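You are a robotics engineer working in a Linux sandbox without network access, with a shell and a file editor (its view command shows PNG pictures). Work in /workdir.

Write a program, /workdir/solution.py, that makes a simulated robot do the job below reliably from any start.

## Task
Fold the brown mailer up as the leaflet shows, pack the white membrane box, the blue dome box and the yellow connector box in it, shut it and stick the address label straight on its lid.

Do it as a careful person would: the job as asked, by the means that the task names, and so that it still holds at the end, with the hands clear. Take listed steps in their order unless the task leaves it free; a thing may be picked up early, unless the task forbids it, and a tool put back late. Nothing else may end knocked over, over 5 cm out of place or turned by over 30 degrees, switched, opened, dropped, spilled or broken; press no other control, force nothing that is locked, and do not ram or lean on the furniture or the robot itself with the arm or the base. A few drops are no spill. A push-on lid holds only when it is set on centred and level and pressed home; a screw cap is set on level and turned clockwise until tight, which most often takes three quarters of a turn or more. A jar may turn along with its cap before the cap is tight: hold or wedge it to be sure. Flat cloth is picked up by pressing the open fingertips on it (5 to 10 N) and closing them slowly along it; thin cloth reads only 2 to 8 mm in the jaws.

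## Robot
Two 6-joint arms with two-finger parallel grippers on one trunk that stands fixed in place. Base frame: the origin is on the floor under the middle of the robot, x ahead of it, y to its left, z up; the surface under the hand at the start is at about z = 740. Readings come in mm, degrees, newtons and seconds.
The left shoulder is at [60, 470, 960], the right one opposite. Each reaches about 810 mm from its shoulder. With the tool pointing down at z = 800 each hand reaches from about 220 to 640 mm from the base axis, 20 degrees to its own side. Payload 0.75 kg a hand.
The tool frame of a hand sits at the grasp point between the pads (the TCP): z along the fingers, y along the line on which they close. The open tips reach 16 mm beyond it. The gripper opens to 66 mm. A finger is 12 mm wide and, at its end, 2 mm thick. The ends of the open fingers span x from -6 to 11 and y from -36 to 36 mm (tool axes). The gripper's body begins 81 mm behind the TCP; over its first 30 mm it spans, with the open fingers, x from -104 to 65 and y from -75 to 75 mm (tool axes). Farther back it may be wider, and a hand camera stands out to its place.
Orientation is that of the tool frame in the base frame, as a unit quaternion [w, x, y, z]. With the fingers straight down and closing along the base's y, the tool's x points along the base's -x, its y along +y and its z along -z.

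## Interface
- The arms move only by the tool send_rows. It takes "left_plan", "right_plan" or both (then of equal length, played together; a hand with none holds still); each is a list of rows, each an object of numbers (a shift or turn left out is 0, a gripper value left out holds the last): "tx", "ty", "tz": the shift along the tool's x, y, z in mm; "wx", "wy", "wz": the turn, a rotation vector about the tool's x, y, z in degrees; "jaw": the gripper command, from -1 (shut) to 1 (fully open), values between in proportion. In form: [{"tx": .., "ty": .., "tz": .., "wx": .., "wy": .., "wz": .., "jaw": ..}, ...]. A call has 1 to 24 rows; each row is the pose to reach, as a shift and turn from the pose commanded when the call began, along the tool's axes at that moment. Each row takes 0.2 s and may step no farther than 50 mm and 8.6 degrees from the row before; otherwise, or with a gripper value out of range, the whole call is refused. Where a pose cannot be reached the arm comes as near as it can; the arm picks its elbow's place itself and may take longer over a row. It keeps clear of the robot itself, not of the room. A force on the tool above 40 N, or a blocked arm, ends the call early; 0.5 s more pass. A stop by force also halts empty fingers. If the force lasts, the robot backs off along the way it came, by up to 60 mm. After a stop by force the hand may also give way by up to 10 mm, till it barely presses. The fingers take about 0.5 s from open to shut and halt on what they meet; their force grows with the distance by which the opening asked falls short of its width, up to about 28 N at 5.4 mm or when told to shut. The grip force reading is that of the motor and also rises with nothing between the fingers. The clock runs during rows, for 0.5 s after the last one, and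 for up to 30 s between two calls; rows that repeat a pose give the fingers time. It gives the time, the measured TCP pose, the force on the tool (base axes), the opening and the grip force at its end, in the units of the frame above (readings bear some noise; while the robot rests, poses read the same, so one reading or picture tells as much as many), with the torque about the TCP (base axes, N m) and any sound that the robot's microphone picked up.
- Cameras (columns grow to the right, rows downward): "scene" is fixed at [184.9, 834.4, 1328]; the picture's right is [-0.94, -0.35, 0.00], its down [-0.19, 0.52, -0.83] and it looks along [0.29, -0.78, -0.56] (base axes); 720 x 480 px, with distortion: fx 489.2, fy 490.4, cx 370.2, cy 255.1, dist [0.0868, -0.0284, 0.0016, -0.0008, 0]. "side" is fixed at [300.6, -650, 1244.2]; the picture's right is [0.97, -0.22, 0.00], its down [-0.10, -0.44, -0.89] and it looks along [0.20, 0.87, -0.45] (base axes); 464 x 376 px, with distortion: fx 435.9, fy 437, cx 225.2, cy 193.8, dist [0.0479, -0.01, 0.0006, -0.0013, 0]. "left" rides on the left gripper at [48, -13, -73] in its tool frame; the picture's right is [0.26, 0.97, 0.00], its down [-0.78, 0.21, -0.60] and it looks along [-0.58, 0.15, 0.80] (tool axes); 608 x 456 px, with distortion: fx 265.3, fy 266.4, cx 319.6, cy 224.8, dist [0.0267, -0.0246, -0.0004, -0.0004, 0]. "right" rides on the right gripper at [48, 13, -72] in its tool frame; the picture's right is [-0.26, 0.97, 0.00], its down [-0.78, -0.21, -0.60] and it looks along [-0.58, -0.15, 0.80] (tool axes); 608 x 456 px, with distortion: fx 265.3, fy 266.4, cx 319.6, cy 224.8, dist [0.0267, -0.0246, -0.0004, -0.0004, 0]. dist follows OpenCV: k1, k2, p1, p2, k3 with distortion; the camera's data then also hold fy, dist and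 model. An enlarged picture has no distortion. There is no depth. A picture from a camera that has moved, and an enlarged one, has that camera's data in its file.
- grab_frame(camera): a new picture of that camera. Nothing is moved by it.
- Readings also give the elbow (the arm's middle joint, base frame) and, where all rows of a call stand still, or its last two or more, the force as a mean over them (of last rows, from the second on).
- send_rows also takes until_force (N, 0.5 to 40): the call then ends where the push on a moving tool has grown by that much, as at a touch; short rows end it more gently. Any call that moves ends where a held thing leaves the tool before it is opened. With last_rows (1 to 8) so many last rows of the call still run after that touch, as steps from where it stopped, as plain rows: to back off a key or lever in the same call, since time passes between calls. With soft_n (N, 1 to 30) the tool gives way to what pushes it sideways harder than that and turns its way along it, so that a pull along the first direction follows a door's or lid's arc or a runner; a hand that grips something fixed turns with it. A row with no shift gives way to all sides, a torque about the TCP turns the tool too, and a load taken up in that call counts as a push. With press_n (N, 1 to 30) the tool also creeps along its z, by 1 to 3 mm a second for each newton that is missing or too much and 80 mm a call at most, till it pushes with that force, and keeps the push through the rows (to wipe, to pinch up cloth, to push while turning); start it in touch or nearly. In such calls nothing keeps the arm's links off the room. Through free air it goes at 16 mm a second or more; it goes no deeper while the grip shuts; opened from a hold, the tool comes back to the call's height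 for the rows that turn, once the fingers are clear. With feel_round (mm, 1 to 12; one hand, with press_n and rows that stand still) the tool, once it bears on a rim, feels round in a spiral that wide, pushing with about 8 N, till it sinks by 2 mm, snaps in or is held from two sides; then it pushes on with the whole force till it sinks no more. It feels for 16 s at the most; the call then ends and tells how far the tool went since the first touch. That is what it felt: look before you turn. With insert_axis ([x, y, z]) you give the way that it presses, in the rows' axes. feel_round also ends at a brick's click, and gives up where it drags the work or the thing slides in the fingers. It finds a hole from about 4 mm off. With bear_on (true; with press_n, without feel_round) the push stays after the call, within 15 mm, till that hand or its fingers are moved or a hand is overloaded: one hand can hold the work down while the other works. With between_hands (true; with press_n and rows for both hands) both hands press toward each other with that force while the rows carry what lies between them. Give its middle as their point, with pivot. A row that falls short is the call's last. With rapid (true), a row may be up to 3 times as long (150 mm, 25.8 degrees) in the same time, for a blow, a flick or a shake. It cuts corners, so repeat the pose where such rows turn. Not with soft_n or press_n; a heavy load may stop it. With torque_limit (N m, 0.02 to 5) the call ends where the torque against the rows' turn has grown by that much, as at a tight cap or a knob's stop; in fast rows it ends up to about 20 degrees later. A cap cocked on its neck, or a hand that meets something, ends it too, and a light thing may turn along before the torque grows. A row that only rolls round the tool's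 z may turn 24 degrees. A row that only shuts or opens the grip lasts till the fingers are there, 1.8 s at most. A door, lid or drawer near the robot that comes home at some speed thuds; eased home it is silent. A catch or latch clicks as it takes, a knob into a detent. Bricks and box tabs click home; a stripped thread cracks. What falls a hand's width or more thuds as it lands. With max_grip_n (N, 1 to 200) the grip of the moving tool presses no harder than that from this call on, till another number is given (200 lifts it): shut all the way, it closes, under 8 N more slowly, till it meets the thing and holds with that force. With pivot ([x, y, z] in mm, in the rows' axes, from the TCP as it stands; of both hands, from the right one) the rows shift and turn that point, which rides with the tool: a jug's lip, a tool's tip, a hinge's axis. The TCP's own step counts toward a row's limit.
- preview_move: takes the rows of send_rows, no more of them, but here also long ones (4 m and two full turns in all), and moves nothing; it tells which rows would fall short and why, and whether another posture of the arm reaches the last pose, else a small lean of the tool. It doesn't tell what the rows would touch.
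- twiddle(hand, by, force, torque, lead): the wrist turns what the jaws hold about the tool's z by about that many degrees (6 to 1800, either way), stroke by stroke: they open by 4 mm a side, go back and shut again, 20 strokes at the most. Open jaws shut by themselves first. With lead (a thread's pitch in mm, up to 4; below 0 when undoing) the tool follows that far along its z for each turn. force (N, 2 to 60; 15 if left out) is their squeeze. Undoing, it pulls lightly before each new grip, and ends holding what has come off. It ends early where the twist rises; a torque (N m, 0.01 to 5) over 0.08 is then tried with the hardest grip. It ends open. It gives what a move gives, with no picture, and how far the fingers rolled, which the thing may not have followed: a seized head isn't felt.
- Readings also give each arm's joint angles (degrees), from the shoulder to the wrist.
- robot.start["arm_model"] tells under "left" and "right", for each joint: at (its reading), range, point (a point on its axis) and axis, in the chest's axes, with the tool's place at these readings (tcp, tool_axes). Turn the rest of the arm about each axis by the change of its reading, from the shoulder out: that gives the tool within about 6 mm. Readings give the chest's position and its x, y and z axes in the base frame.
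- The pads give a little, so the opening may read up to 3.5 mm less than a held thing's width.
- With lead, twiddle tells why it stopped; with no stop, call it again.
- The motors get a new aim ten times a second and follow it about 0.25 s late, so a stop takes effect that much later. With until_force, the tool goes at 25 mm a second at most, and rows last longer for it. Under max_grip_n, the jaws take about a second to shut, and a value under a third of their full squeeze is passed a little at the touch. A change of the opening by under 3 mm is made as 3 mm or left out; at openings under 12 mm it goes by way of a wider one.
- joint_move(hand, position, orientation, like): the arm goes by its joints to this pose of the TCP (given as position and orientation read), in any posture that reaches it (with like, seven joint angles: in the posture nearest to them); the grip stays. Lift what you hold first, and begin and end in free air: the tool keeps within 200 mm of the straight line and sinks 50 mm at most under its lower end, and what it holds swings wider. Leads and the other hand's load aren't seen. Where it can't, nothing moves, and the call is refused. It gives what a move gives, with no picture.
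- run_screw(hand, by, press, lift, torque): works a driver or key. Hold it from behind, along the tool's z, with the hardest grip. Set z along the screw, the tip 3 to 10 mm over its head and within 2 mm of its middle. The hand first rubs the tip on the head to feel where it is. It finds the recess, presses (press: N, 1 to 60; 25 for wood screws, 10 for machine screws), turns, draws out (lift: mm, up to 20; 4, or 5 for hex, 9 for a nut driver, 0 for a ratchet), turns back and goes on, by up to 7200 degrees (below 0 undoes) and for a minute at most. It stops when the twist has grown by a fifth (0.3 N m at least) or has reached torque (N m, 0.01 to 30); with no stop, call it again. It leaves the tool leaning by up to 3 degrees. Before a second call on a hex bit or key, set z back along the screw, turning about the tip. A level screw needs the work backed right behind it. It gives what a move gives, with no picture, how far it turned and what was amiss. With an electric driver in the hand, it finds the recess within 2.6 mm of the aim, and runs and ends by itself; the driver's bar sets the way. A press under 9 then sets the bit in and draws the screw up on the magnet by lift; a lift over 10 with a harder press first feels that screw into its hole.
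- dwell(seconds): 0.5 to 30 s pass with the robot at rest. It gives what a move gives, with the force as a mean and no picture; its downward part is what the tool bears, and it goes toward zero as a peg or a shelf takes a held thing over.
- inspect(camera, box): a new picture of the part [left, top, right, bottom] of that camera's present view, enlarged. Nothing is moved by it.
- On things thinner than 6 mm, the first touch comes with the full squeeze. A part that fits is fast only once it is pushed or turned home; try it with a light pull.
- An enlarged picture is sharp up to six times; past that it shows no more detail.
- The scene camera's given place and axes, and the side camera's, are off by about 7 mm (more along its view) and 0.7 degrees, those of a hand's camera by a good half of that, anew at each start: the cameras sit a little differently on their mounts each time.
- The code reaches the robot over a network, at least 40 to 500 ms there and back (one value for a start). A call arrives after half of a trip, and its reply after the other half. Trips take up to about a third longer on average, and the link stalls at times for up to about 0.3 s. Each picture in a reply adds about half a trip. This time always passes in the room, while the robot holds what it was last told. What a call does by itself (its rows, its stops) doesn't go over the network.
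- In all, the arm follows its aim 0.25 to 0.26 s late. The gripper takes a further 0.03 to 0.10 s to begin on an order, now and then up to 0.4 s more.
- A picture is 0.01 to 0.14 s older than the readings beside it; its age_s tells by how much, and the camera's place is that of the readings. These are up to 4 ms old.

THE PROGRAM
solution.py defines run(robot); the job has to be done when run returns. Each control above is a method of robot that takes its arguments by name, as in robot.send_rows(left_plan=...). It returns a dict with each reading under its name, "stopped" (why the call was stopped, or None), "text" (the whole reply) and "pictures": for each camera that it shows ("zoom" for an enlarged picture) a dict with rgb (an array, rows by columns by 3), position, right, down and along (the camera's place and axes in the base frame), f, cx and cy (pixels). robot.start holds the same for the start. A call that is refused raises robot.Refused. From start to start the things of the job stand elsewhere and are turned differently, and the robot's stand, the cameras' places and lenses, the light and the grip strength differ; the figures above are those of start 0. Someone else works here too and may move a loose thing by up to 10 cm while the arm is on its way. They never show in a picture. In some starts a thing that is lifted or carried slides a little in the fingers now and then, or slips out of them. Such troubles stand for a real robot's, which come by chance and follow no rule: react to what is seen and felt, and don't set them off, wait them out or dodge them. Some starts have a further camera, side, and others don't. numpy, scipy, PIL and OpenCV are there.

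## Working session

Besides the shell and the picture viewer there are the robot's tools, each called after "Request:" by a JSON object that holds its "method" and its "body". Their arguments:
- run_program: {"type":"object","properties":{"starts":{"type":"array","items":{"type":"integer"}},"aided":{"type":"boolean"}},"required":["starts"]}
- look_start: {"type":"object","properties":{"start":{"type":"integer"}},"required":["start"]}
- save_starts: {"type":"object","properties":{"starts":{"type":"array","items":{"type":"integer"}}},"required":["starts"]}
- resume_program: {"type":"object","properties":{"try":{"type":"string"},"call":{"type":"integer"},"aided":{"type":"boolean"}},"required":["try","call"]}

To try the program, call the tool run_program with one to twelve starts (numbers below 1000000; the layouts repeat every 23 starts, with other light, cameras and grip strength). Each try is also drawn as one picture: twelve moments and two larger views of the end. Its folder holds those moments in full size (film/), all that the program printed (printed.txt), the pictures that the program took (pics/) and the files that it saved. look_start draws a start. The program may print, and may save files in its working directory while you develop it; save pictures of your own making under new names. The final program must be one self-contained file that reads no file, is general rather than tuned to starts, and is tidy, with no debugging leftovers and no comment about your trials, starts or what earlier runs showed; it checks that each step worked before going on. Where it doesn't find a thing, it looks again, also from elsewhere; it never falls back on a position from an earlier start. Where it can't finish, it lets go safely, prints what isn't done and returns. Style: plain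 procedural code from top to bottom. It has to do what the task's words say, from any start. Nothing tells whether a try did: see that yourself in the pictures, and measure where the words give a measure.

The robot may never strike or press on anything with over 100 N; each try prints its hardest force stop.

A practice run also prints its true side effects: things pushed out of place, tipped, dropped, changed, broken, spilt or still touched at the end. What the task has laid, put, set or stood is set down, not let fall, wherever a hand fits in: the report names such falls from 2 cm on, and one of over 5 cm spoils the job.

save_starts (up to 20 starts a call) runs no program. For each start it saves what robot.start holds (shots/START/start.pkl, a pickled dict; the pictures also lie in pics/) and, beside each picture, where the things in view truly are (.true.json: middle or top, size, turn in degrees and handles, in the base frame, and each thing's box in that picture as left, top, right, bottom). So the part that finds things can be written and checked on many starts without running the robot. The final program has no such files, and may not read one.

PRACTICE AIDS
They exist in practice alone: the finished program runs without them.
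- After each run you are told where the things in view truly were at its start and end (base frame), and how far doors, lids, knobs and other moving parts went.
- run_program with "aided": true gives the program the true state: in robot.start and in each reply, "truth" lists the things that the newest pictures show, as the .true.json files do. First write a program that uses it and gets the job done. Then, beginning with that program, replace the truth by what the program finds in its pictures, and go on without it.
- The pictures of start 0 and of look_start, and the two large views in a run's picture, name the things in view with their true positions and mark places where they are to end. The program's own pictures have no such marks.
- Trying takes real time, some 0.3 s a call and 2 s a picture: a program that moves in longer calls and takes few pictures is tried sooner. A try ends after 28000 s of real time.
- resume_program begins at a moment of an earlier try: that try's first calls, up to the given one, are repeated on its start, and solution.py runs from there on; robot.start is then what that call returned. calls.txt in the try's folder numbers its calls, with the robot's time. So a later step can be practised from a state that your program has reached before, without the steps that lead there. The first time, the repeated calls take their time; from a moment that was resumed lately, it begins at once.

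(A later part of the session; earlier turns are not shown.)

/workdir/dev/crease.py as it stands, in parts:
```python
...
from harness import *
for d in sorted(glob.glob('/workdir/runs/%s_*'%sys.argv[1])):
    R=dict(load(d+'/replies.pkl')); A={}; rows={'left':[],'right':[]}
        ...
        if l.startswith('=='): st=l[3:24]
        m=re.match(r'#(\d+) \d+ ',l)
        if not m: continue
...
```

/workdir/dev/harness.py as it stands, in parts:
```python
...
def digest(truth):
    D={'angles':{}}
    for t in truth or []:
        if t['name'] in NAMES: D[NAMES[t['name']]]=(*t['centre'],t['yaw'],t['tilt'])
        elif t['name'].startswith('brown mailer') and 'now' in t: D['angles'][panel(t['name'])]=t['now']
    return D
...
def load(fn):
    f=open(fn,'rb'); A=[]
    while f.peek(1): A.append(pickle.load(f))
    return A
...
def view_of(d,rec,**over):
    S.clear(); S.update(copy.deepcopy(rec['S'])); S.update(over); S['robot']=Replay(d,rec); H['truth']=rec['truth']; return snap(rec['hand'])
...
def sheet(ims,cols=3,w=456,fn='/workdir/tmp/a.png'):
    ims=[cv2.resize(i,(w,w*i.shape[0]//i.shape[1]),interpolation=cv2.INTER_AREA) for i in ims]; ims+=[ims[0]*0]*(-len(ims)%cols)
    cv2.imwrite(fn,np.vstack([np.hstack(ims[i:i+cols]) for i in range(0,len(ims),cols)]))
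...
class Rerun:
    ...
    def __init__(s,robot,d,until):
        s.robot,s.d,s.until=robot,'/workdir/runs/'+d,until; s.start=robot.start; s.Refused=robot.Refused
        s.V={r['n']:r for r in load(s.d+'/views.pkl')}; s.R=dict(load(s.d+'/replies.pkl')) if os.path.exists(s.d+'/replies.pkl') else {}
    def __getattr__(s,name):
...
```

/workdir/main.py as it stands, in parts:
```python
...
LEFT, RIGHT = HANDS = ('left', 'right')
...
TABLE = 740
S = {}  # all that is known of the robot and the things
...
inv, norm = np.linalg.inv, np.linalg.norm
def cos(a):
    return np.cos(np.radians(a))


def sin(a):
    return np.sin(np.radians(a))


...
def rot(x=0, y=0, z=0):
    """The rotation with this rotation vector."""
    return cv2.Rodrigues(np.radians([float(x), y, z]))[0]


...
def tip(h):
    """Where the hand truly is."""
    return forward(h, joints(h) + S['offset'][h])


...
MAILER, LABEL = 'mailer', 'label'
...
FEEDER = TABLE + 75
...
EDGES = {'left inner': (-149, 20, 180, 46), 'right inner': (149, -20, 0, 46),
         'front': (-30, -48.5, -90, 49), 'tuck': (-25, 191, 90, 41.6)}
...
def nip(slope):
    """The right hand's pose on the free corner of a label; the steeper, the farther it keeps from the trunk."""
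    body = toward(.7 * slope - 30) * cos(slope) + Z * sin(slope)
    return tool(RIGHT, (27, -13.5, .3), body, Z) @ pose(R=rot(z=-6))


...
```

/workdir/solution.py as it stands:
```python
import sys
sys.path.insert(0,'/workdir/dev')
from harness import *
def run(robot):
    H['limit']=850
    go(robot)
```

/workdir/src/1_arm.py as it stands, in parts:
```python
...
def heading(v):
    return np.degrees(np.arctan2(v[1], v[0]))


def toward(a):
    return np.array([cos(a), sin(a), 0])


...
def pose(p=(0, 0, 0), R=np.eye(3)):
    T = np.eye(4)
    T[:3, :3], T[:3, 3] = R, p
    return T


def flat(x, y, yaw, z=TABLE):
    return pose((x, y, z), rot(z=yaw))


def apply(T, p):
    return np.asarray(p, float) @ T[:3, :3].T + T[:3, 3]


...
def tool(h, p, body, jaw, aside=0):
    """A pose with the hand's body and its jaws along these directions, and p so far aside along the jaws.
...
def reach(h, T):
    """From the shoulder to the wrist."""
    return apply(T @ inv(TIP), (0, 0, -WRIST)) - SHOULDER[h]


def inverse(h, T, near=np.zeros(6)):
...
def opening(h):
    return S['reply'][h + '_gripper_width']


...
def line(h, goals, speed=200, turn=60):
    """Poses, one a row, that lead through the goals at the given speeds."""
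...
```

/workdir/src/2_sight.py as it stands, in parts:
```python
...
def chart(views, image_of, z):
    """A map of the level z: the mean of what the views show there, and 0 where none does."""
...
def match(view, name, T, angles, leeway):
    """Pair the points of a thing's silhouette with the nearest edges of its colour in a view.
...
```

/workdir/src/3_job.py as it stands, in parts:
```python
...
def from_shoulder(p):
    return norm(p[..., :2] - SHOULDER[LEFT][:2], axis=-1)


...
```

```bash
cd /workdir; for s in 31 41 29; do echo "#### $s"; awk '/^== lay the label/,/TROUBLE|== press/' runs/110_start$s/full.txt | sed 's/>send:221//; s/take_label://' | cut -c1-190; done; echo; grep -B8 -A1 "869 TROUBLE" runs/110_start39/full.txt | cut -c1-260; cd dev; python3 - <<'P'
from harness import *
R=dict(load('/workdir/runs/110_start39/replies.pkl'))
print({k:v for k,v in R[869].items() if 'reach' in k or 'right_joint' in k})
R=dict(load('/workdir/runs/110_start43/replies.pkl'))
print({k:v for k,v in R[619].items() if 'reach' in k or 'left_joint' in k})
R=dict(load('/workdir/runs/110_start31/replies.pkl'))
for n in (657,658,660,661): print({k:v for k,v in R[n].items() if 'stopped' in k or k in('right_joint angles','right_position','right_contact_force')})
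P
```

```text
#### 31
== lay the label on the lid #654 811s cpu 37
#655 812 1533>anchor:182 r191,-46,152 e-0,1,2 w36/0 
#656 815 1533 r335,-91,312 e-0,0,2 w66/0 
#657 816 1534 r336,30,171 e1,2,0 w66/0 
#658 1535 label ok 0.82 0.96/93 426,-210,-65 -2.7,-0.0,0.4
#659 817 1537 r355,47,163 e3,3,-2 w26/0 
#660 preview every row is in reach
#661 819 1543 r344,33,103 e-28,-15,22 w26/0  stopped: stopped in row 4 (right hand): the arm was blocked; the commanded pose is now the measured one
#661 TROUBLE stopped in row 4 (right hand): the arm was blocked; the commanded pose lay_label:1562 1543
#### 41
== lay the label on the lid #647 925s cpu 38
#648 929 1533 r343,-89,313 e1,0,3 w66/0 
#649 931 1534 r485,-18,169 e0,0,-1 w66/0 
#650 1535 label ok 0.84 0.96/93 388,-362,-76 3.6,-0.5,-0.2
#651 932 1537 r506,-1,163 e1,-0,-2 w26/0 
#652 preview every row is in reach
#653 934 1543 r503,-7,82 e-22,-7,1 w26/0 F-8,13,9 
#654 935 1544 r497,-6,74 e-8,-5,-1 w26/0 
#655 937 1545 r496,-6,78 e-9,-5,-1 w0/23 
#656 938 1547 r503,-7,90 e-0,-2,-0 w0/23 
#657 940 1548 r497,-13,130 e-1,-1,-1 w0/23 
#658 942 rise:772 r497,-12,170 e-0,0,0 w0/23 
#659 944 lay_label:1563 r44,-17,160 e1,-4,-3 w0/23 
#660 946 lay_label:1564 l-89,-1,150 e1,-1,-0 w66/0 
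#662 lay_label:1565 LOOK 0.93/317 was -0.1,-0.4,0.2 is 0.9,1.7,0.3 lbe=89+12 li=95-5 lt=84+11 lid=91-11 ri=96-6 rt=83+10
#663 948 lay_label:1566 r44,-17,100 e0,-3,-2 w0/23 
#664 TROUBLE the label is not in the hand lay_label:1569
#### 29
== lay the label on the lid #597 755s cpu 34
#598 756 1533>anchor:182 r192,-46,151 e1,-0,1 w36/0 
#599 759 1533 r340,-92,314 e1,-0,4 w66/0 
#600 760 1534 r505,-16,171 e-2,0,-0 w66/0 
#601 1535 label ok 0.87 0.96/93 398,-385,-74 -1.8,0.7,-0.4
#602 761 1537 r529,4,166 e1,1,0 w26/0 
#603 preview every row is in reach
#604 763 1543 r537,1,81 e-12,-3,0 w26/0 F-11,10,9 
#605 764 1544 r529,2,74 e0,-1,-1 w26/0 
#606 766 1545 r528,1,80 e0,-2,1 w0/30 
#607 767 1547 r526,-2,91 e-0,0,1 w0/30 
#608 769 1548 r521,-10,131 e0,-1,1 w0/30 
#609 770 rise:772 r521,-8,171 e0,1,0 w0/30 
#610 773 lay_label:1563 r40,-16,162 e-3,-2,-1 w0/29 
#611 774 lay_label:1564 l-89,1,152 e1,1,2 w66/0 
#613 lay_label:1565 LOOK 0.87/264 was -0.3,0.7,-0.6 is 0.7,1.6,-0.5 lbe=89+14 lt=84+13 lid=91-10
#614 776 lay_label:1566 r44,-13,100 e1,1,-2 w0/30 
#616 777 lay_label:1571 r39,-18,90 e0,-0,-3 w0/30 
#617 779 lay_label:1572 r48,-19,58 e1,-1,-1 w0/30 363,113,741,-87,0
#618 780 bear:777 l3,-2,61 e-1,-2,1 w20/0 
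#619 782 bear:778 l5,-1,52 e1,-1,-0 w20/0 
#620 783 bear:779 l4,-1,52 e-1,-1,-1 w20/0 
#621 784 lay_label:1576 r47,-18,60 e0,0,-3 w12/0 363,112,741,-87,0
#622 786 lay_label:1577 r72,-25,60 e1,-1,-3 w12/0 
#623 787 lay_label:1578 r136,-44,112 e0,-2,-1 w12/0 
#624 788 lift_off:783 l5,-1,60 e0,0,-1 w20/0 
#625 789 rise:772 l5,-1,124 e0,0,2 w20/0 
== press it on #625 789s cpu 35

#862 1121 fold_wing:1386>send:221 l-130,43,131 e1,-1,1 w34/0 367,59,742,-90,1 lw=90
#863 1123 fold_wing:1364>send:221 l-67,-30,180 e3,-0,-0 w34/0 367,59,742,-90,0
#865 fold_wing:1365 LOOK 0.98/103 was 0.6,1.4,0.6 is 2.1,0.7,0.1 lw=90+1 rbe=90+17 ri=97-7 rt=83+8
== fold the tuck flap #865 1123s cpu 47
#866 1126 fold_tuck:1409>send:221 l-150,0,242 e0,0,2 w44/0 
#867 1126 stay:768>send:221 r89,-30,36 e-0,-1,-0 w8/32 
#868 1128 bring:1328>send:221 r88,-30,37 e-1,-1,1 w8/33 360,111,743,-89,0
#869 1129 stay:768>send:221 r89,-30,36 e-0,-1,-0 w8/33 F-1,-1,15 360,111,742,-89,0 right hand out of reach, approached as far as the arm can: row 1 (row 1: the arm would meet the robot's body; short by 5.0 mm and 1.0 degrees)
#869 TROUBLE right hand out of reach, approached as far as the arm can fold_tuck:1411 bring:1329 stay:768
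FAIL RuntimeError('time limit') carry_out:1655 clear_:137
{'right_joint angles': [70.4, 48.1, 0.0, 69.4, -26.1, 54.4, -101.7], 'right hand out of reach, approached as far as the arm can': "row 1 (row 1: the arm would meet the robot's body; short by 5.0 mm and 1.0 degrees)"}
{'left_joint angles': [51.1, 13.0, 0.0, 130.3, -62.3, 11.4, 13.3], 'left hand out of reach, approached as far as the arm can': "row 2 (row 2: the arm can't take that pose from this posture; short by 7.0 mm and 2.0 degrees)"}
{'stopped': None, 'right_position': [413.0, -222.3, 928.4], 'right_contact_force': [-2.7, -2.2, -0.5], 'right_joint angles': [32.9, 22.6, 0.0, 84.5, 4.7, 80.5, -4.4]}
{'stopped': None}Traceback (most recent call last):
  File "<stdin>", line 7, in <module>
KeyError: 660
```

```bash
cd /workdir; awk '/^== lay the blank/,/^== raise/' runs/110_start39/full.txt | sed 's/>send:221//; s/prise://' > tmp/p39.txt; grep -n "LOOK" tmp/p39.txt | awk '{printf "%s:%s ", $1,$NF} END{print ""}' | sed 's/[0-9]*:#/#/g'; awk '/^#97 /,/^#12[0-9] .*LOOK/' tmp/p39.txt | cut -c1-150 | head -30; for s in runs/110_*; do echo "$s $(grep -E 'prise:[0-9]* LOOK' $s/full.txt | grep -oE ' (front|tuck|li|ri)=[~-]?[0-9]+[+-]?[0-9]*$' | sed 's/[+-][0-9]*$//; s/front/f/; s/tuck/t/' | tr -d '\n' | cut -c1-200)"; done
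```

```text
#92:0.0,-3.8,-0.7 #101:0.8,-2.4,-1.3 #105:front=-0-0 #117:front=0-2 #129:front=1-2 #141:front=1-2 #144:-2.2,-0.9,0.3 #153:-1.5,-0.6,0.0 #156:front=1+0 #168:front=0-2 #180:front=0-2 #183:-2.2,-0.6,-0.0 #192:-1.8,-0.5,0.7 #195:front=0-0 #207:front=0-2 #230:front=~-2 #230:front=~-2 #233:-1.7,-0.5,0.2 #242:-1.9,-0.8,-0.1 #246:front=1-0 #258:front=0-2 #270:front=1-2 #282:front=1-2 #285:-2.0,-1.3,-0.2 #294:-2.2,-0.5,-0.1 #297:front=1-0 #309:front=0-2 #321:front=1-2 #333:front=1-2 #336:-2.0,-0.7,-0.2 #345:-1.7,-0.4,0.0 #348:front=1-1 #371:front=~-3 #371:front=~-3 #374:-1.7,0.2,-0.2 #383:-1.2,-0.3,0.4 #387:front=0+0 #401:front=0-2 #413:front=1-2 #427:front=1-2 #430:-2.7,-0.6,0.3 #439:-1.8,-0.4,-0.1 #442:front=1-1 #454:front=3-2 #466:front=19-3 #478:front=32-1 #488:front=47+1 #491:li=-0+1 #503:li=23-2 #515:li=30-5 #527:li=48-2 #537:li=48+2 
#97 118 lift_off:783 l185,90,10 e3,-1,-1 w0/27 419,150,742,100,0
#98 119 rise:772 l182,90,74 e0,-1,1 w0/26 
#99 120 draw:963 l55,76,125 e-2,-1,2 w66/0 
#101 draw:964 LOOK 0.98/118 was -0.6,11.6,0.3 is 0.8,-2.4,-1.3
#102 122 watch:924 r-279,94,276 e-0,-0,-1 w66/0 
#103 124 985 l-29,-67,73 e1,1,3 w66/0 
#105 986 LOOK 0.91/271 was 0.8,-2.4,-1.3 is 0.0,0.0,0.0 front=-0-0
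#106 126 995 l-28,-66,6 e2,3,-3 w66/0 
#107 128 996 l-32,-69,2 e-2,-1,0 w66/0 
#108 129 stay:768 l-30,-67,-2 e0,1,-4 w66/0 F2,0,15 419,151,741,100,0
#109 132 998 l-28,-68,-2 e2,-0,-4 w49/13 F2,-2,16 415,150,741,100,0 front=2
#110 134 1001 l-25,-55,15 e5,-2,-9 w43/0 F6,-2,18 408,151,742,101,0 front=0
#111 135 1003 l-25,-54,12 e5,-3,-5 w46/0 404,149,742,101,0
#112 137 1004 l-30,-60,-2 e-0,5,-4 w66/0 F-7,4,5 397,143,742,101,0
#113 138 lift_off:783 l-30,-64,7 e0,1,-3 w66/0 
#114 139 rise:772 l-29,-64,69 e1,0,-2 w66/0 
#115 140 985 l-30,-67,66 e-0,1,-4 w66/0 F6,-4,-2 
#117 986 LOOK 0.89/259 was 22.0,7.0,-1.0 is 0.0,-0.4,-0.1 front=0-2
#118 142 995 l-30,-66,4 e-0,3,-4 w66/0 
#119 144 996 l-32,-70,3 e-2,-1,1 w66/0 
#120 145 stay:768 l-30,-69,-1 e-0,-0,-4 w66/0 F2,-0,16 397,143,741,101,0
#121 151 998 l-30,-66,-1 e0,1,-3 w56/14 F5,-5,17 396,143,741,101,0
#122 153 1001 l-28,-51,16 e2,2,-8 w44/0 F5,-2,18 389,144,741,101,0
#123 155 1003 l-26,-52,14 e4,-0,-3 w48/0 386,144,742,101,0
#124 156 1004 l-28,-62,-1 e2,3,-3 w66/0 385,143,742,101,0
#125 158 lift_off:783 l-30,-64,8 e0,0,-1 w66/0 
#126 159 rise:772 l-29,-66,71 e1,-1,-1 w66/0 
#127 160 985 l-29,-69,68 e1,-0,-2 w66/0 F6,-4,-1 
#129 986 LOOK 0.83/240 was 12.0,-0.4,-0.1 is -0.0,-0.1,-0.0 front=1-2
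runs/110_start23  li=-0 li=25 li=45 ri=0 ri=21 ri=37 f=0 f=0 li=44 li=44 t=0 t=3 t=20 t=32
runs/110_start28  t=-0 t=19 t=31 t=31 t=48 li=0 li=24 li=36 ri=-0 ri=23 ri=38 f=0 li=36 li=35 t=47
runs/110_start29  f=1 f=15 f=29 li=0 li=24 li=40 ri=-0 ri=24 ri=38 t=0 t=19 t=28 t=36
runs/110_start31  li=-0 li=24 li=38 ri=0 ri=25 ri=47 li=42 li=42 li=41 t=0 t=18 t=28 t=32
runs/110_start35  li=-0 li=24 li=39 ri=0 ri=23 ri=35 f=0 f=22 li=42 t=0 t=21 t=30 t=31 t=54
runs/110_start37  li=-0 li=24 li=47 ri=0 ri=25 ri=48 f=0 f=17 f=30 t=0 t=17 t=27 t=34
runs/110_start39  f=-0 f=0 f=1 f=1 f=1 f=0 f=0 f=0 f=0 f=1 f=0 f=1 f=1 f=1 f=0 f=1 f=1 f=1 f=0 f=0 f=1 f=1 f=1 f=3 f=19 f=32 li=-0 li=23 li=30 li=48 ri=-0 ri=22 ri=40 t=-0 t=18 t=29 t=48
runs/110_start41  li=0 li=25 li=40 ri=0 ri=23 ri=39 li=42 li=42 li=41 t=0 t=10 t=24 t=32 t=32 t=50
runs/110_start42  li=0 li=23 li=44 ri=0 ri=18 ri=32 ri=51 f=0 f=21 f=33 t=0 t=18 t=30 t=50
runs/110_start43  ri=0 ri=23 ri=47 t=1 t=24 t=31 t=42 li=0 li=24 li=45 f=0 f=22 f=23 li=43 t=47
runs/110_start44  t=1 t=22 t=31 li=0 li=23 li=44 ri=0 ri=16 ri=35 f=0 f=10 li=43 li=43 t=44
runs/110_start45  li=-0 li=24 li=31 ri=0 ri=20 ri=30 ri=52 f=0 f=23 f=30 t=0 t=20 t=30 t=36
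```

```bash
cd /workdir; cat > dev/prises.py <<'P'
import sys,glob,re
from harness import *
for d in sorted(glob.glob('/workdir/runs/%s_*'%sys.argv[1])):
    R=dict(load(d+'/replies.pkl')); V={r['n']:r for r in load(d+'/views.pkl')}
    L=[l for l in open(d+'/full.txt')]; N={int(m[1]):l for l in L for m in [re.match(r'#(\d+) \d+ ',l)] if m}
    A={}; M=None; T={}
    for n in sorted(R):
        D=digest(R[n].get('truth')); A.update(D['angles']); M=D.get(MAILER,M); T[n]=(dict(A),M)
    for n,l in N.items():
        if ' stay:' in l and ' prise:' in N.get(n-1,'') and ' prise:' in N.get(n+1,''):
            s=V[min(m for m in V if m>n)]['S']; S.clear(); S.update(s); S['reply']=R[n]; I=inv(s[MAILER]); P=I@tip(LEFT)
            name=min(EDGES,key=lambda e:norm(P[:2,3]-EDGES[e][:2]))
            if name not in sys.argv[2:]: continue
            e=EDGES[name]; E=inv(s[MAILER]@flat(*e[:3],0)); o=[]; m=n
            while m in N and 'lift_off' not in N[m] and len(o)<3:
                if 'STOP' not in N[m]:
                    S['reply']=R[m]; P=E@tip(LEFT); w=opening(LEFT); sg=np.sign(P[0,1]); a=apply(P,(0,-sg*w/2,0)); b=apply(P,(0,sg*w/2,0)); F=E[:3,:3]@R[m]['left_contact_force']
                    sh=(E[:2,:2]@np.subtract(T[m][1][:2],T[n][1][:2]))[0]
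                    o.append('A%3.0f,%4.1f dz%4.1f w%.0f/%2.0f F%3.0f,%2.0f m%3.0f'%(a[0]-sh,a[2],b[2]-a[2],w,R[m]['left_grip_force'],F[0],F[2],sh))
                m+=1
            p=inv(E)[:3,3]
            print(d[-2:],name[:5],'%4.0f %3.0f'%(heading(inv(E)[:,0]),from_shoulder(p)),o[0][:15],o[0][-12:-5],'|',o[1],'|',o[2][:4],o[2][17:],'%2.0f>%2.0f'%(T[n][0].get(name,0),T[min(k for k in V if k>n)+1][0].get(name,0)))
P
cd dev; python3 prises.py 110 front | awk '$1!=39 || ++k%2==0 || k>21'; python3 prises.py 110 tuck | awk '$NF ~ /^-?[0-3]>/ || $(NF-1) ~ /^-?[0-3]>/'
```

```text
23 front  178 332 A-13, 2.6 dz-2. F  1,10 | A-12, 2.5 dz-2.2 w59/16 F  2,18 m  1 | A-11 w44/ 0 F  6,16 m  2  0> 0
23 front  178 336 A-13, 2.6 dz-2. F -0,17 | A-13, 2.8 dz-2.3 w60/15 F  2,20 m  1 | A -1 w43/ 0 F  8,15 m -5  0>21
23 front  178 347 A-13, 2.5 dz 0. F  4,21 | A-11, 2.8 dz 0.2 w53/14 F  1,19 m  1 | A  1 w39/11 F 10,20 m -7 21>33
28 front  179 347 A-11, 2.2 dz-2. F  0,19 | A -9, 1.5 dz-2.1 w58/16 F  5,23 m  3 | A -1 w44/ 0 F  6,16 m -2  0>21
28 front  179 358 A-11, 1.6 dz 0. F  1,16 | A  3, 1.6 dz 0.3 w43/16 F  2,19 m  0 | A  2 w43/15 F  7,20 m -5 21>29
29 front   41 501 A-13, 1.8 dz-3. F -1,17 | A  1, 1.1 dz-2.1 w47/ 8 F  1,15 m -5 | A  2 w46/ 6 F  6,20 m -7  1>15
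29 front   40 495 A-13, 1.8 dz-0. F  0,16 | A  2, 1.5 dz-0.3 w44/14 F  1,18 m -5 | A  3 w42/12 F  6,19 m -7 15>29
31 front  178 337 A-14, 2.3 dz-2. F -2,14 | A-11, 2.1 dz-2.3 w59/16 F  3,19 m  1 | A -4 w45/ 0 F  7,15 m -3  0>21
31 front  178 346 A-13, 2.0 dz-0. F -1,15 | A -9, 1.8 dz 0.2 w52/16 F  2,19 m  2 | A -1 w42/16 F 10,20 m -5 21>31
35 front  178 322 A-13, 2.7 dz-3. F -1,14 | A-13, 2.6 dz-2.6 w59/16 F  0,20 m  2 | A -6 w45/ 0 F  5,15 m -2  0>22
35 front  177 329 A-14, 2.6 dz-0. F -0,17 | A-11, 2.7 dz-0.2 w53/14 F -1,17 m  3 | A  0 w37/ 8 F  7,20 m -5 22>34
37 front  179 335 A-11, 1.9 dz-2. F -0,17 | A-10, 1.8 dz-2.2 w60/16 F  1,18 m  1 | A -9 w42/ 0 F  6,14 m  1  0>17
37 front  179 340 A-13, 1.9 dz-0. F -1,14 | A -8, 1.7 dz 0.3 w55/17 F  2,20 m  1 | A  1 w43/ 8 F  9,20 m -5 17>30
39 front   10 526 A-13,-0.0 dz-3. F  2,16 | A -9,-0.0 dz-2.6 w56/14 F  5,17 m -1 | A -6 w44/ 0 F  5,18 m -8  0> 1
39 front    8 538 A-14,-0.2 dz-3. F  0,18 | A  1,-0.9 dz-2.3 w47/ 7 F  0,16 m -5 | A  2 w42/ 0 F  6,17 m-14  1> 0
39 front    8 537 A-14,-0.3 dz-3. F  4,15 | A  1,-0.8 dz-2.4 w47/ 7 F  0,14 m -7 | A  2 w43/ 0 F  5,18 m-13  0> 0
39 front    7 525 A-15,-0.4 dz-3. F -1,15 | A  1,-0.6 dz-2.4 w47/ 7 F  0,15 m -6 | A  2 w43/ 0 F  5,17 m-15  1> 0
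39 front    9 502 A-14, 0.1 dz-3. F  2,15 | A -1,-0.0 dz-2.5 w49/ 9 F  1,16 m -5 | A  1 w44/ 0 F  4,18 m-12  1> 1
39 front    9 508 A-15,-0.3 dz-3. F -0,14 | A -1,-0.1 dz-2.4 w49/10 F  1,15 m -4 | A -0 w44/ 0 F  4,19 m-11  0> 1
39 front    7 521 A-14,-0.3 dz-3. F  3,18 | A -2,-0.3 dz-2.4 w49/13 F -0,17 m -4 | A  2 w43/ 0 F  5,18 m-12  1> 0
39 front    6 512 A-13,-0.1 dz-3. F -1,15 | A -0,-0.2 dz-2.3 w48/ 9 F -0,16 m -5 | A  1 w43/ 0 F  6,18 m-12  0> 1
39 front    6 523 A-13,-0.3 dz-2. F  2,15 | A -0,-0.5 dz-2.4 w48/10 F -0,17 m -5 | A  2 w42/ 0 F  5,18 m-15  2> 3
39 front    7 497 A-12, 0.1 dz-0. F  3,14 | A  0, 0.4 dz-0.3 w42/16 F  1,17 m -4 | A  1 w39/ 8 F  4,20 m-12 19>32
41 front  177 334 A-14, 3.1 dz-3. F -2,15 | A-14, 2.9 dz-2.9 w62/15 F  1,18 m  2 | A -7 w46/ 0 F  9,20 m -2  0>23
41 front  176 343 A-13, 3.1 dz 0. F  3,21 | A-10, 3.1 dz 0.1 w54/15 F  1,22 m  1 | A  2 w40/10 F  8,27 m -7 23>34
42 front  177 318 A-14, 2.6 dz-2. F -2,16 | A-12, 2.5 dz-2.3 w58/14 F  1,22 m  2 | A -4 w44/ 0 F  9,16 m -2  0>21
42 front  177 328 A-12, 2.7 dz 0. F  2,16 | A -5, 2.7 dz 0.2 w45/15 F  2,20 m  2 | A -2 w40/14 F  9,19 m -4 21>33
43 front -180 352 A-14, 2.2 dz-3. F -1,17 | A-11, 2.1 dz-2.8 w60/15 F  1,18 m  1 | A -6 w46/ 0 F  8,18 m -1  0>22
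43 front -180 359 A-13, 2.3 dz-0. F -1,13 | A -2, 2.0 dz 0.2 w48/15 F  3,21 m  1 | A  3 w40/ 0 F  7,16 m -4 22>23
43 front  180 371 A-13, 2.3 dz-0. F -2,12 | A  2, 2.1 dz 0.4 w41/14 F  3,20 m  0 | A  2 w37/10 F 11,22 m -2 23>33
44 front  176 343 A-12, 2.8 dz-2. F  1,16 | A-12, 2.7 dz-2.7 w62/15 F  2,20 m  1 | A-11 w44/ 0 F  5,15 m  2  0>10
44 front  177 347 A-11, 2.6 dz 0. F  3,20 | A-10, 2.5 dz 0.4 w60/15 F  2,21 m -0 | A  4 w44/ 6 F 10,21 m-10 10>25
44 front  176 362 A-12, 2.7 dz-0. F  0,18 | A -4, 2.6 dz-0.1 w37/ 8 F -3,14 m  0 | A -3 w32/ 0 F  9,15 m  0 25>46
45 front  177 315 A-13, 1.9 dz-3. F -2,13 | A-13, 1.8 dz-2.5 w60/14 F  1,17 m  2 | A -0 w43/ 0 F  5,15 m -7  0>23
45 front  176 327 A-13, 2.1 dz-0. F -2,14 | A  0, 2.1 dz 0.1 w42/17 F  2,20 m  0 | A -0 w37/ 9 F 10,22 m -4 23>30
23 tuck   -0 544 A-13, 2.3 dz-2. F -1,21 | A -6, 2.2 dz-2.0 w48/15 F -4,21 m  2 | A -4 w35/ 0 F  4,23 m -9  0> 3
23 tuck    2 531 A-12, 2.3 dz-2. F -2,17 | A  0, 2.4 dz-1.6 w41/10 F  1,17 m  1 | A  1 w40/16 F  2,25 m-13  3>20
28 tuck   54 427 A-15, 0.8 dz-3. F  1,13 | A -0, 0.7 dz-1.9 w42/11 F  1,14 m  0 | A  0 w39/ 4 F  7,18 m -6  0>19
29 tuck   -4 543 A-14, 1.3 dz-3. F  3,17 | A -1, 1.3 dz-1.9 w43/11 F  1,17 m -3 | A  1 w39/ 5 F  5,23 m-16  0>19
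31 tuck   -1 545 A-13, 2.0 dz-2. F  4,16 | A -1, 1.9 dz-1.9 w43/12 F  0,17 m -2 | A  0 w39/ 9 F  3,26 m-14  0>18
35 tuck   -0 544 A-14, 3.0 dz-3. F -6,20 | A-11, 2.8 dz-2.4 w54/15 F -1,19 m  3 | A -1 w34/ 0 F  4,21 m-11  0>21
37 tuck   -0 546 A-14, 1.1 dz-3. F -0,16 | A -1, 0.8 dz-1.9 w40/13 F -1,16 m -1 | A -3 w40/12 F -2,25 m-13  0>17
39 tuck   -2 543 A-14,-1.6 dz-3. F  1,12 | A -1,-1.6 dz-2.1 w41/10 F -0,16 m -3 | A -1 w40/12 F  3,24 m-16  0>18
41 tuck   -0 546 A-12, 4.1 dz-2. F -2,17 | A-11, 3.8 dz-2.3 w52/15 F  4,21 m  2 | A -9 w36/ 0 F  6,21 m -4  0>10
42 tuck   -0 544 A-12, 2.8 dz-2. F 10,16 | A  0, 2.7 dz-1.8 w42/10 F  3,18 m -4 | A  1 w40/ 6 F  5,23 m-15  0>18
43 tuck   85 326 A-15, 2.3 dz-2. F -0,15 | A-14, 2.1 dz-2.5 w56/16 F  0,19 m  3 | A  1 w39/ 5 F  5,23 m -5  1>24
44 tuck  120 297 A-13, 2.5 dz-2. F  0,12 | A-11, 2.2 dz-2.0 w53/15 F  1,19 m  4 | A  1 w35/ 0 F  7,12 m -7  1>22
45 tuck    0 543 A-14, 2.0 dz-2. F  4,16 | A -3, 1.9 dz-2.1 w44/13 F -1,19 m -2 | A  1 w40/ 9 F  6,21 m-14  0>20
```

```bash
cd /workdir/dev; cat > /tmp/l.py <<'P'
import glob,json
from harness import *
L={}
for s in range(23):
    for f in glob.glob(f'/workdir/shots/{s}/pics/*.true.json'):
        j=json.load(open(f)); j=j if isinstance(j,list) else j.get('things',j)
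        for t in j:
            if t['name']=='address label': L[s]=(*t['centre'][:2],t['yaw'])
pickle.dump(L,open('/workdir/tmp/labels.pkl','wb'))
def nip2(slope,az): return tool(RIGHT,(27,-13.5,.3),toward(az)*cos(slope)+Z*sin(slope),Z)@pose(R=rot(z=-6))
for s,(x,y,w) in L.items():
    T=flat(x,y,w,FEEDER); o=[]
    for slope in (22,32,40,48):
        q=inverse(RIGHT,T@nip(slope)); q2=inverse(RIGHT,T@pose((20,-4,40))@nip(slope)); o.append('%4.0f %3.0f %4.0f (%4.0f %3.0f)'%(*q[3:],*q2[3:5]))
    print('%2d %3.0f %4.0f %4.0f'%(s,x,y,w),'elbow %3.0f r%3.0f'%(inverse(RIGHT,T@nip(22))[2],norm(reach(RIGHT,T@nip(22)))),' | '.join(o))
M=flat(366,110,-90)
for slope in (22,40,56):
    g=tool(RIGHT,nip(slope)[:3,3],nip(slope)[:3,2]*(-1,-1,0),Z)
    print(inverse(RIGHT,M@pose((22-38,0,51),rot(y=-28))@pose((38,0,0))@g))
P
PYTHONPATH=. python3 /tmp/l.py; cd ..; for s in runs/110_*; do echo ${s: -2} $(grep -E "take_label:(1543|1544)" $s/full.txt | head -2 | cut -d' ' -f5,7 | cut -c1-30) $(grep -E "press_label.* label" $s/full.txt | cut -d' ' -f3-); done; python3 - <<'P'
import pickle
s=pickle.load(open('/workdir/shots/0/start.pkl','rb')); m=s['arm_model']['right']; print([j['range'] for j in (m['joints'] if isinstance(m,dict) else m)])
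P
```

```text
23 e-3,-2,2 e1,0,-2 label ok 0.83 0.97/94 370,95,-91 -1.7,8.9,-0.5
28 e1,1,-2 e-0,-0,-2 label ok 0.71 0.98/95 370,94,-90 0.1,3.8,-0.6
29 e-12,-3,0 F-11,10,9 e0,-1,-1 label ok 0.83 0.98/95 367,97,-87 -0.4,7.1,-0.2
31 e-28,-15,22 row (right
35 e-0,-1,-0 e-0,-1,-1 label ok 0.83 0.98/95 365,95,-88 -0.1,1.8,-0.4
37 e-2,-0,-2 e0,-1,-3 label ok 0.81 0.99/96 368,95,-89 1.1,4.3,0.1
39
41 e-22,-7,1 F-8,13,9 e-8,-5,-1
42
43
44 e-1,-2,-1 e0,0,-1 label ok 0.84 0.99/96 376,89,-90 -0.8,4.4,0.5
45 e-1,3,3 e-0,0,1 label ok 0.79 0.97/94 367,96,-88 -1.0,10.4,-0.7Traceback (most recent call last):
  File "/tmp/l.py", line 2, in <module>
    from harness import *
  File "/workdir/dev/harness.py", line 4, in <module>
    import main
  File "/workdir/main.py", line 11, in <module>
    import cv2
ModuleNotFoundError: No module named 'cv2'
Traceback (most recent call last):
  File "<stdin>", line 2, in <module>
KeyError: 'joints'
```

```bash
cd /workdir/dev; echo 'cd /workdir/dev; PYTHONPATH=/workdir/dev:$PYTHONPATH python3 "$@"' > /workdir/dev/py; chmod +x py; ./py /tmp/l.py; cd ..; python3 - <<'P'
import pickle
s=pickle.load(open('/workdir/shots/0/start.pkl','rb')); m=s['arm_model']['right']; print(m.get('range') or str(m)[:600])
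P
```

```text
 0 510 -199  -97 elbow 115 r373  107  57  -68 ( 102  57) |   88  51  -52 (  82  53) |   72  49  -39 (  67  52) |   56  50  -28 (  53  54)
 1 534 -313  -93 elbow 106 r412   85  67  -60 (  80  69) |   70  64  -49 (  67  68) |   59  64  -41 (  56  68) |   48  64  -35 (  46  69)
 2 448 -313  -84 elbow 117 r364   78  72  -68 (  73  75) |   66  67  -59 (  62  72) |   56  65  -53 (  53  70) |   47  64  -47 (  44  69)
 3 513 -253 -101 elbow 119 r357  105  59  -70 ( 100  59) |   87  52  -55 (  81  54) |   72  50  -43 (  67  54) |   57  51  -32 (  53  55)
 4 296 -261  -85 elbow 151 r206   94  68  -95 (  84  69) |   84  58  -81 (  74  62) |   74  53  -70 (  64  58) |   63  49  -58 (  54  55)
 5 427 -260  -81 elbow 121 r349   83  69  -70 (  78  72) |   70  64  -60 (  66  68) |   60  62  -52 (  56  67) |   50  60  -45 (  46  66)
 6 396 -384  -73 elbow 114 r378   58  82  -70 (  55  87) |   50  78  -65 (  47  84) |   43  75  -62 (  41  81) |   37  72  -59 (  34  79)
 7 298 -356 -114 elbow 167 r129  101  71 -117 (  85  68) |   95  58  -97 (  77  60) |   86  50  -82 (  68  56) |   74  44  -66 (  58  52)
 8 423 -205  -67 elbow 108 r401   76  73  -63 (  72  76) |   64  70  -54 (  60  74) |   54  68  -48 (  51  73) |   45  67  -44 (  42  73)
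 9 377 -387 -103 elbow 143 r249   84  69  -87 (  77  71) |   74  61  -75 (  67  66) |   65  57  -66 (  58  63) |   56  54  -57 (  49  60)
10 361 -313 -105 elbow 153 r200  107  68  -97 (  97  67) |   95  56  -82 (  84  58) |   83  49  -69 (  72  53) |   70  45  -56 (  60  51)
11 586 -211 -129 elbow 117 r367  157  43  -85 ( 154  40) |  132  29  -66 ( 125  28) |   99  24  -38 (  90  25) |   65  27   -8 (  59  29)
12 299 -358  -80 elbow 141 r256   63  72  -87 (  57  78) |   57  67  -78 (  51  74) |   51  63  -71 (  45  71) |   45  59  -65 (  39  68)
13 389 -201 -102 elbow 144 r242  130  63  -90 ( 123  60) |  114  49  -76 ( 104  48) |   96  41  -61 (  85  43) |   76  38  -44 (  67  41)
14 390 -335 -106 elbow 147 r229  102  67  -91 (  93  67) |   90  57  -77 (  80  59) |   78  51  -65 (  69  55) |   65  47  -53 (  57  53)
15 297 -247 -121 elbow 169 r115  178  93  -97 ( 176  82) |  161  63  -98 ( 153  47) |  146  42  -90 ( 127  31) |  124  28  -71 (  93  24)
16 404 -292 -110 elbow 148 r221  121  66  -93 ( 112  63) |  106  52  -79 (  95  52) |   91  45  -65 (  80  48) |   74  41  -49 (  64  45)
17 431 -264 -127 elbow 151 r210  160  67  -96 ( 156  60) |  144  47  -87 ( 136  41) |  126  34  -73 ( 112  31) |   98  27  -49 (  82  28)
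18 392 -356  -75 elbow 119 r357   63  78  -72 (  60  83) |   54  74  -65 (  51  80) |   47  71  -61 (  44  77) |   40  68  -57 (  37  75)
19 434 -215  -87 elbow 125 r333   97  63  -73 (  91  64) |   82  57  -60 (  76  60) |   69  54  -49 (  64  58) |   56  53  -40 (  52  58)
20 359 -267  -77 elbow 132 r298   80  70  -79 (  74  73) |   69  64  -68 (  64  69) |   60  61  -60 (  55  66) |   51  58  -53 (  46  64)
21 307 -271 -107 elbow 165 r140  128  77 -110 ( 116  69) |  117  57  -94 ( 101  54) |  104  45  -79 (  86  46) |   87  38  -61 (  70  43)
22 585 -258  -83 elbow  81 r497   77  71  -45 (  74  74) |   63  72  -36 (  61  75) |   53  74  -31 (  51  78) |   43  76  -27 (  42  81)
[ 55.6  39.8 100.9 143.2  27.3 -72.4]
[ 50.3  42.4  94.3 109.3  34.7 -43.9]
[ 46.7  46.7  85.2  90.5  45.6 -28.1]
[[-175.0, 175.0], [-104.0, 70.0], [0.0, 0.0], [2.0, 178.0], [-175.0, 175.0], [-105.0, 126.0], [-175.0, 175.0]]
```

```bash
cd /workdir; ls runs/110_start31/film | head -20 | tr '\n' ' '; cat > /tmp/v.py <<'P'
from harness import *
ims=[]
for s in (31,41,29):
    d='/workdir/runs/110_start%d'%s; V=[r for r in load(d+'/views.pkl') if r['hand']=='right']
    ims+=[cv2.imread(d+'/v%03d.png'%V[k]['n']) for k in (0,2)]
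for s in (8,18,6): ims.append(cv2.resize(cv2.imread('/workdir/shots/%d/pics/000_scene.png'%s),(608,456)))
sheet([ims[i] for i in (0,1,6,2,3,7,4,5,8)],3,480)
P
dev/py /tmp/v.py
```

```text
00_0s.png 01_34s.png 02_66s.png 03_100s.png 04_148s.png 05_212s.png 06_267s.png 07_369s.png 08_510s.png 09_662s.png 10_736s.png 11_852s.png 
```

View /workdir/tmp/a.png

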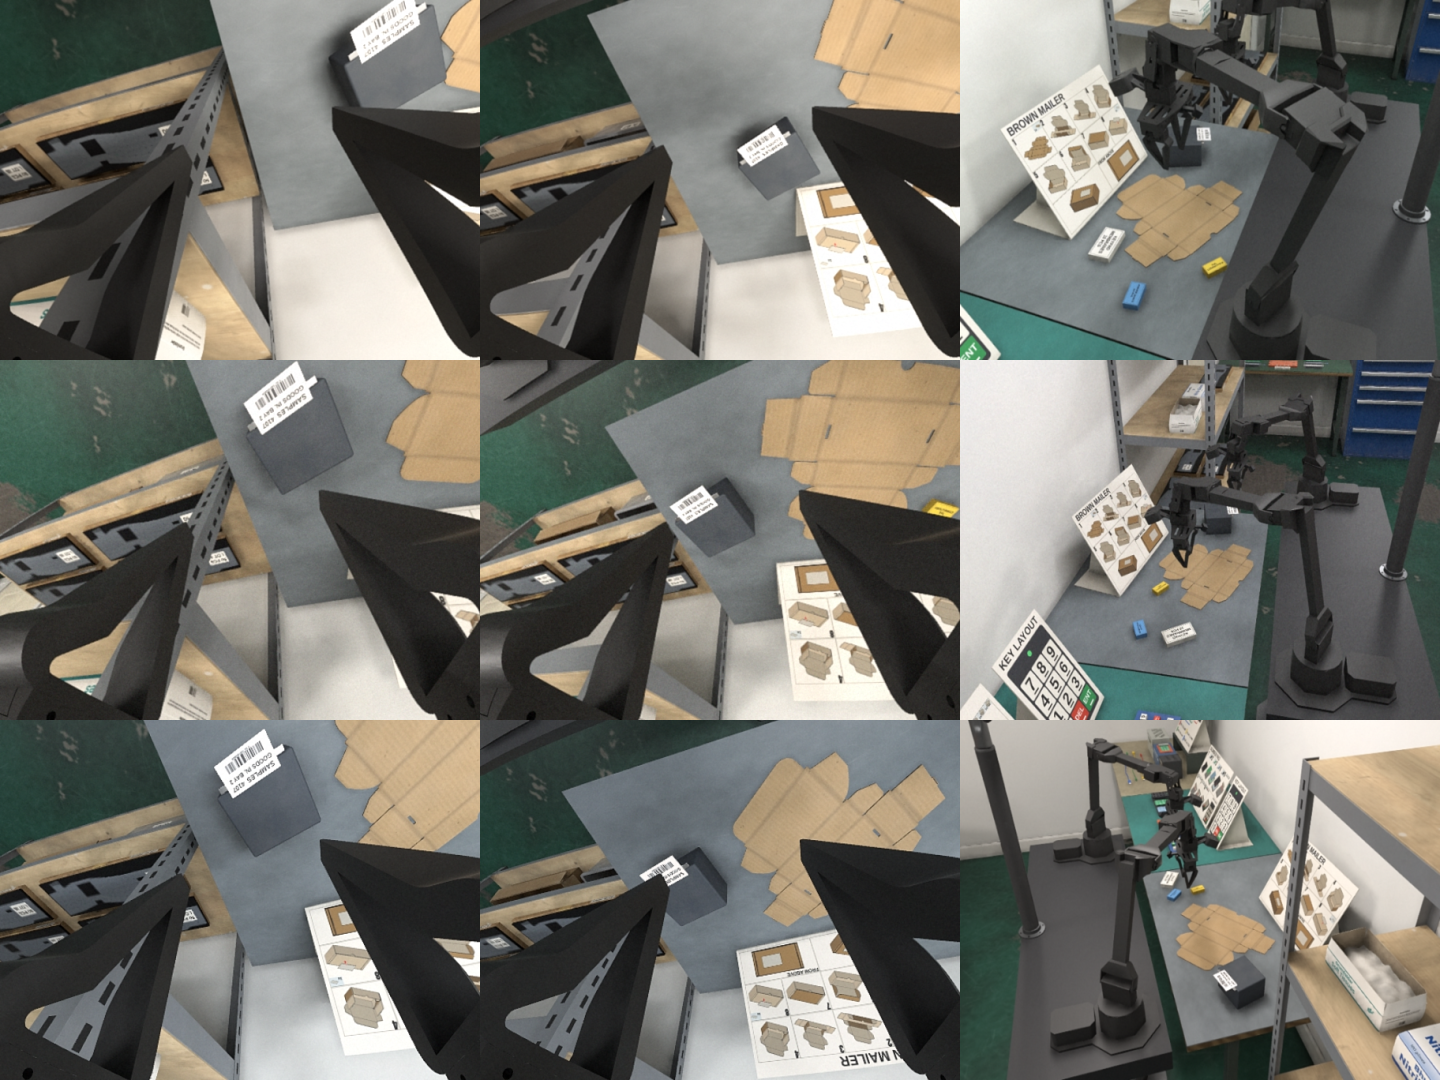

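```bash
cd /workdir; cat > /tmp/v.py <<'P'
import glob
from harness import *
main.MAP=np.stack(np.meshgrid(np.arange(120,820,2),np.arange(-800,-100,2)),-1).astype(float)
ims={}
for d in glob.glob('/workdir/runs/104_*')+glob.glob('/workdir/runs/110_*'):
    s=int(d.split('start')[1]); V=load(d+'/views.pkl'); end=V[-1]['S']; V=[r for r in V if r['hand']=='right']
    v=view_of(d,V[2],offset=end['offset'],mount=end['mount'])
    im=np.dstack([main.chart([v],lambda v:np.exp(v['log'][...,k])-10,TABLE) for k in (2,1,0)]).clip(0,255).astype(np.uint8).copy()
    for x in range(200,820,100): cv2.line(im,((x-120)//2,0),((x-120)//2,350),(0,255,255),1)
    for y in range(-700,-100,100): cv2.line(im,(0,(y+800)//2),(350,(y+800)//2),(0,255,255),1)
    cv2.putText(im,str(s%23),(5,25),0,.9,(0,0,255),2); ims[s%23]=im
sheet([ims[k] for k in sorted(ims)],6,260)
P
dev/py /tmp/v.py
```

```text
(no output)
```

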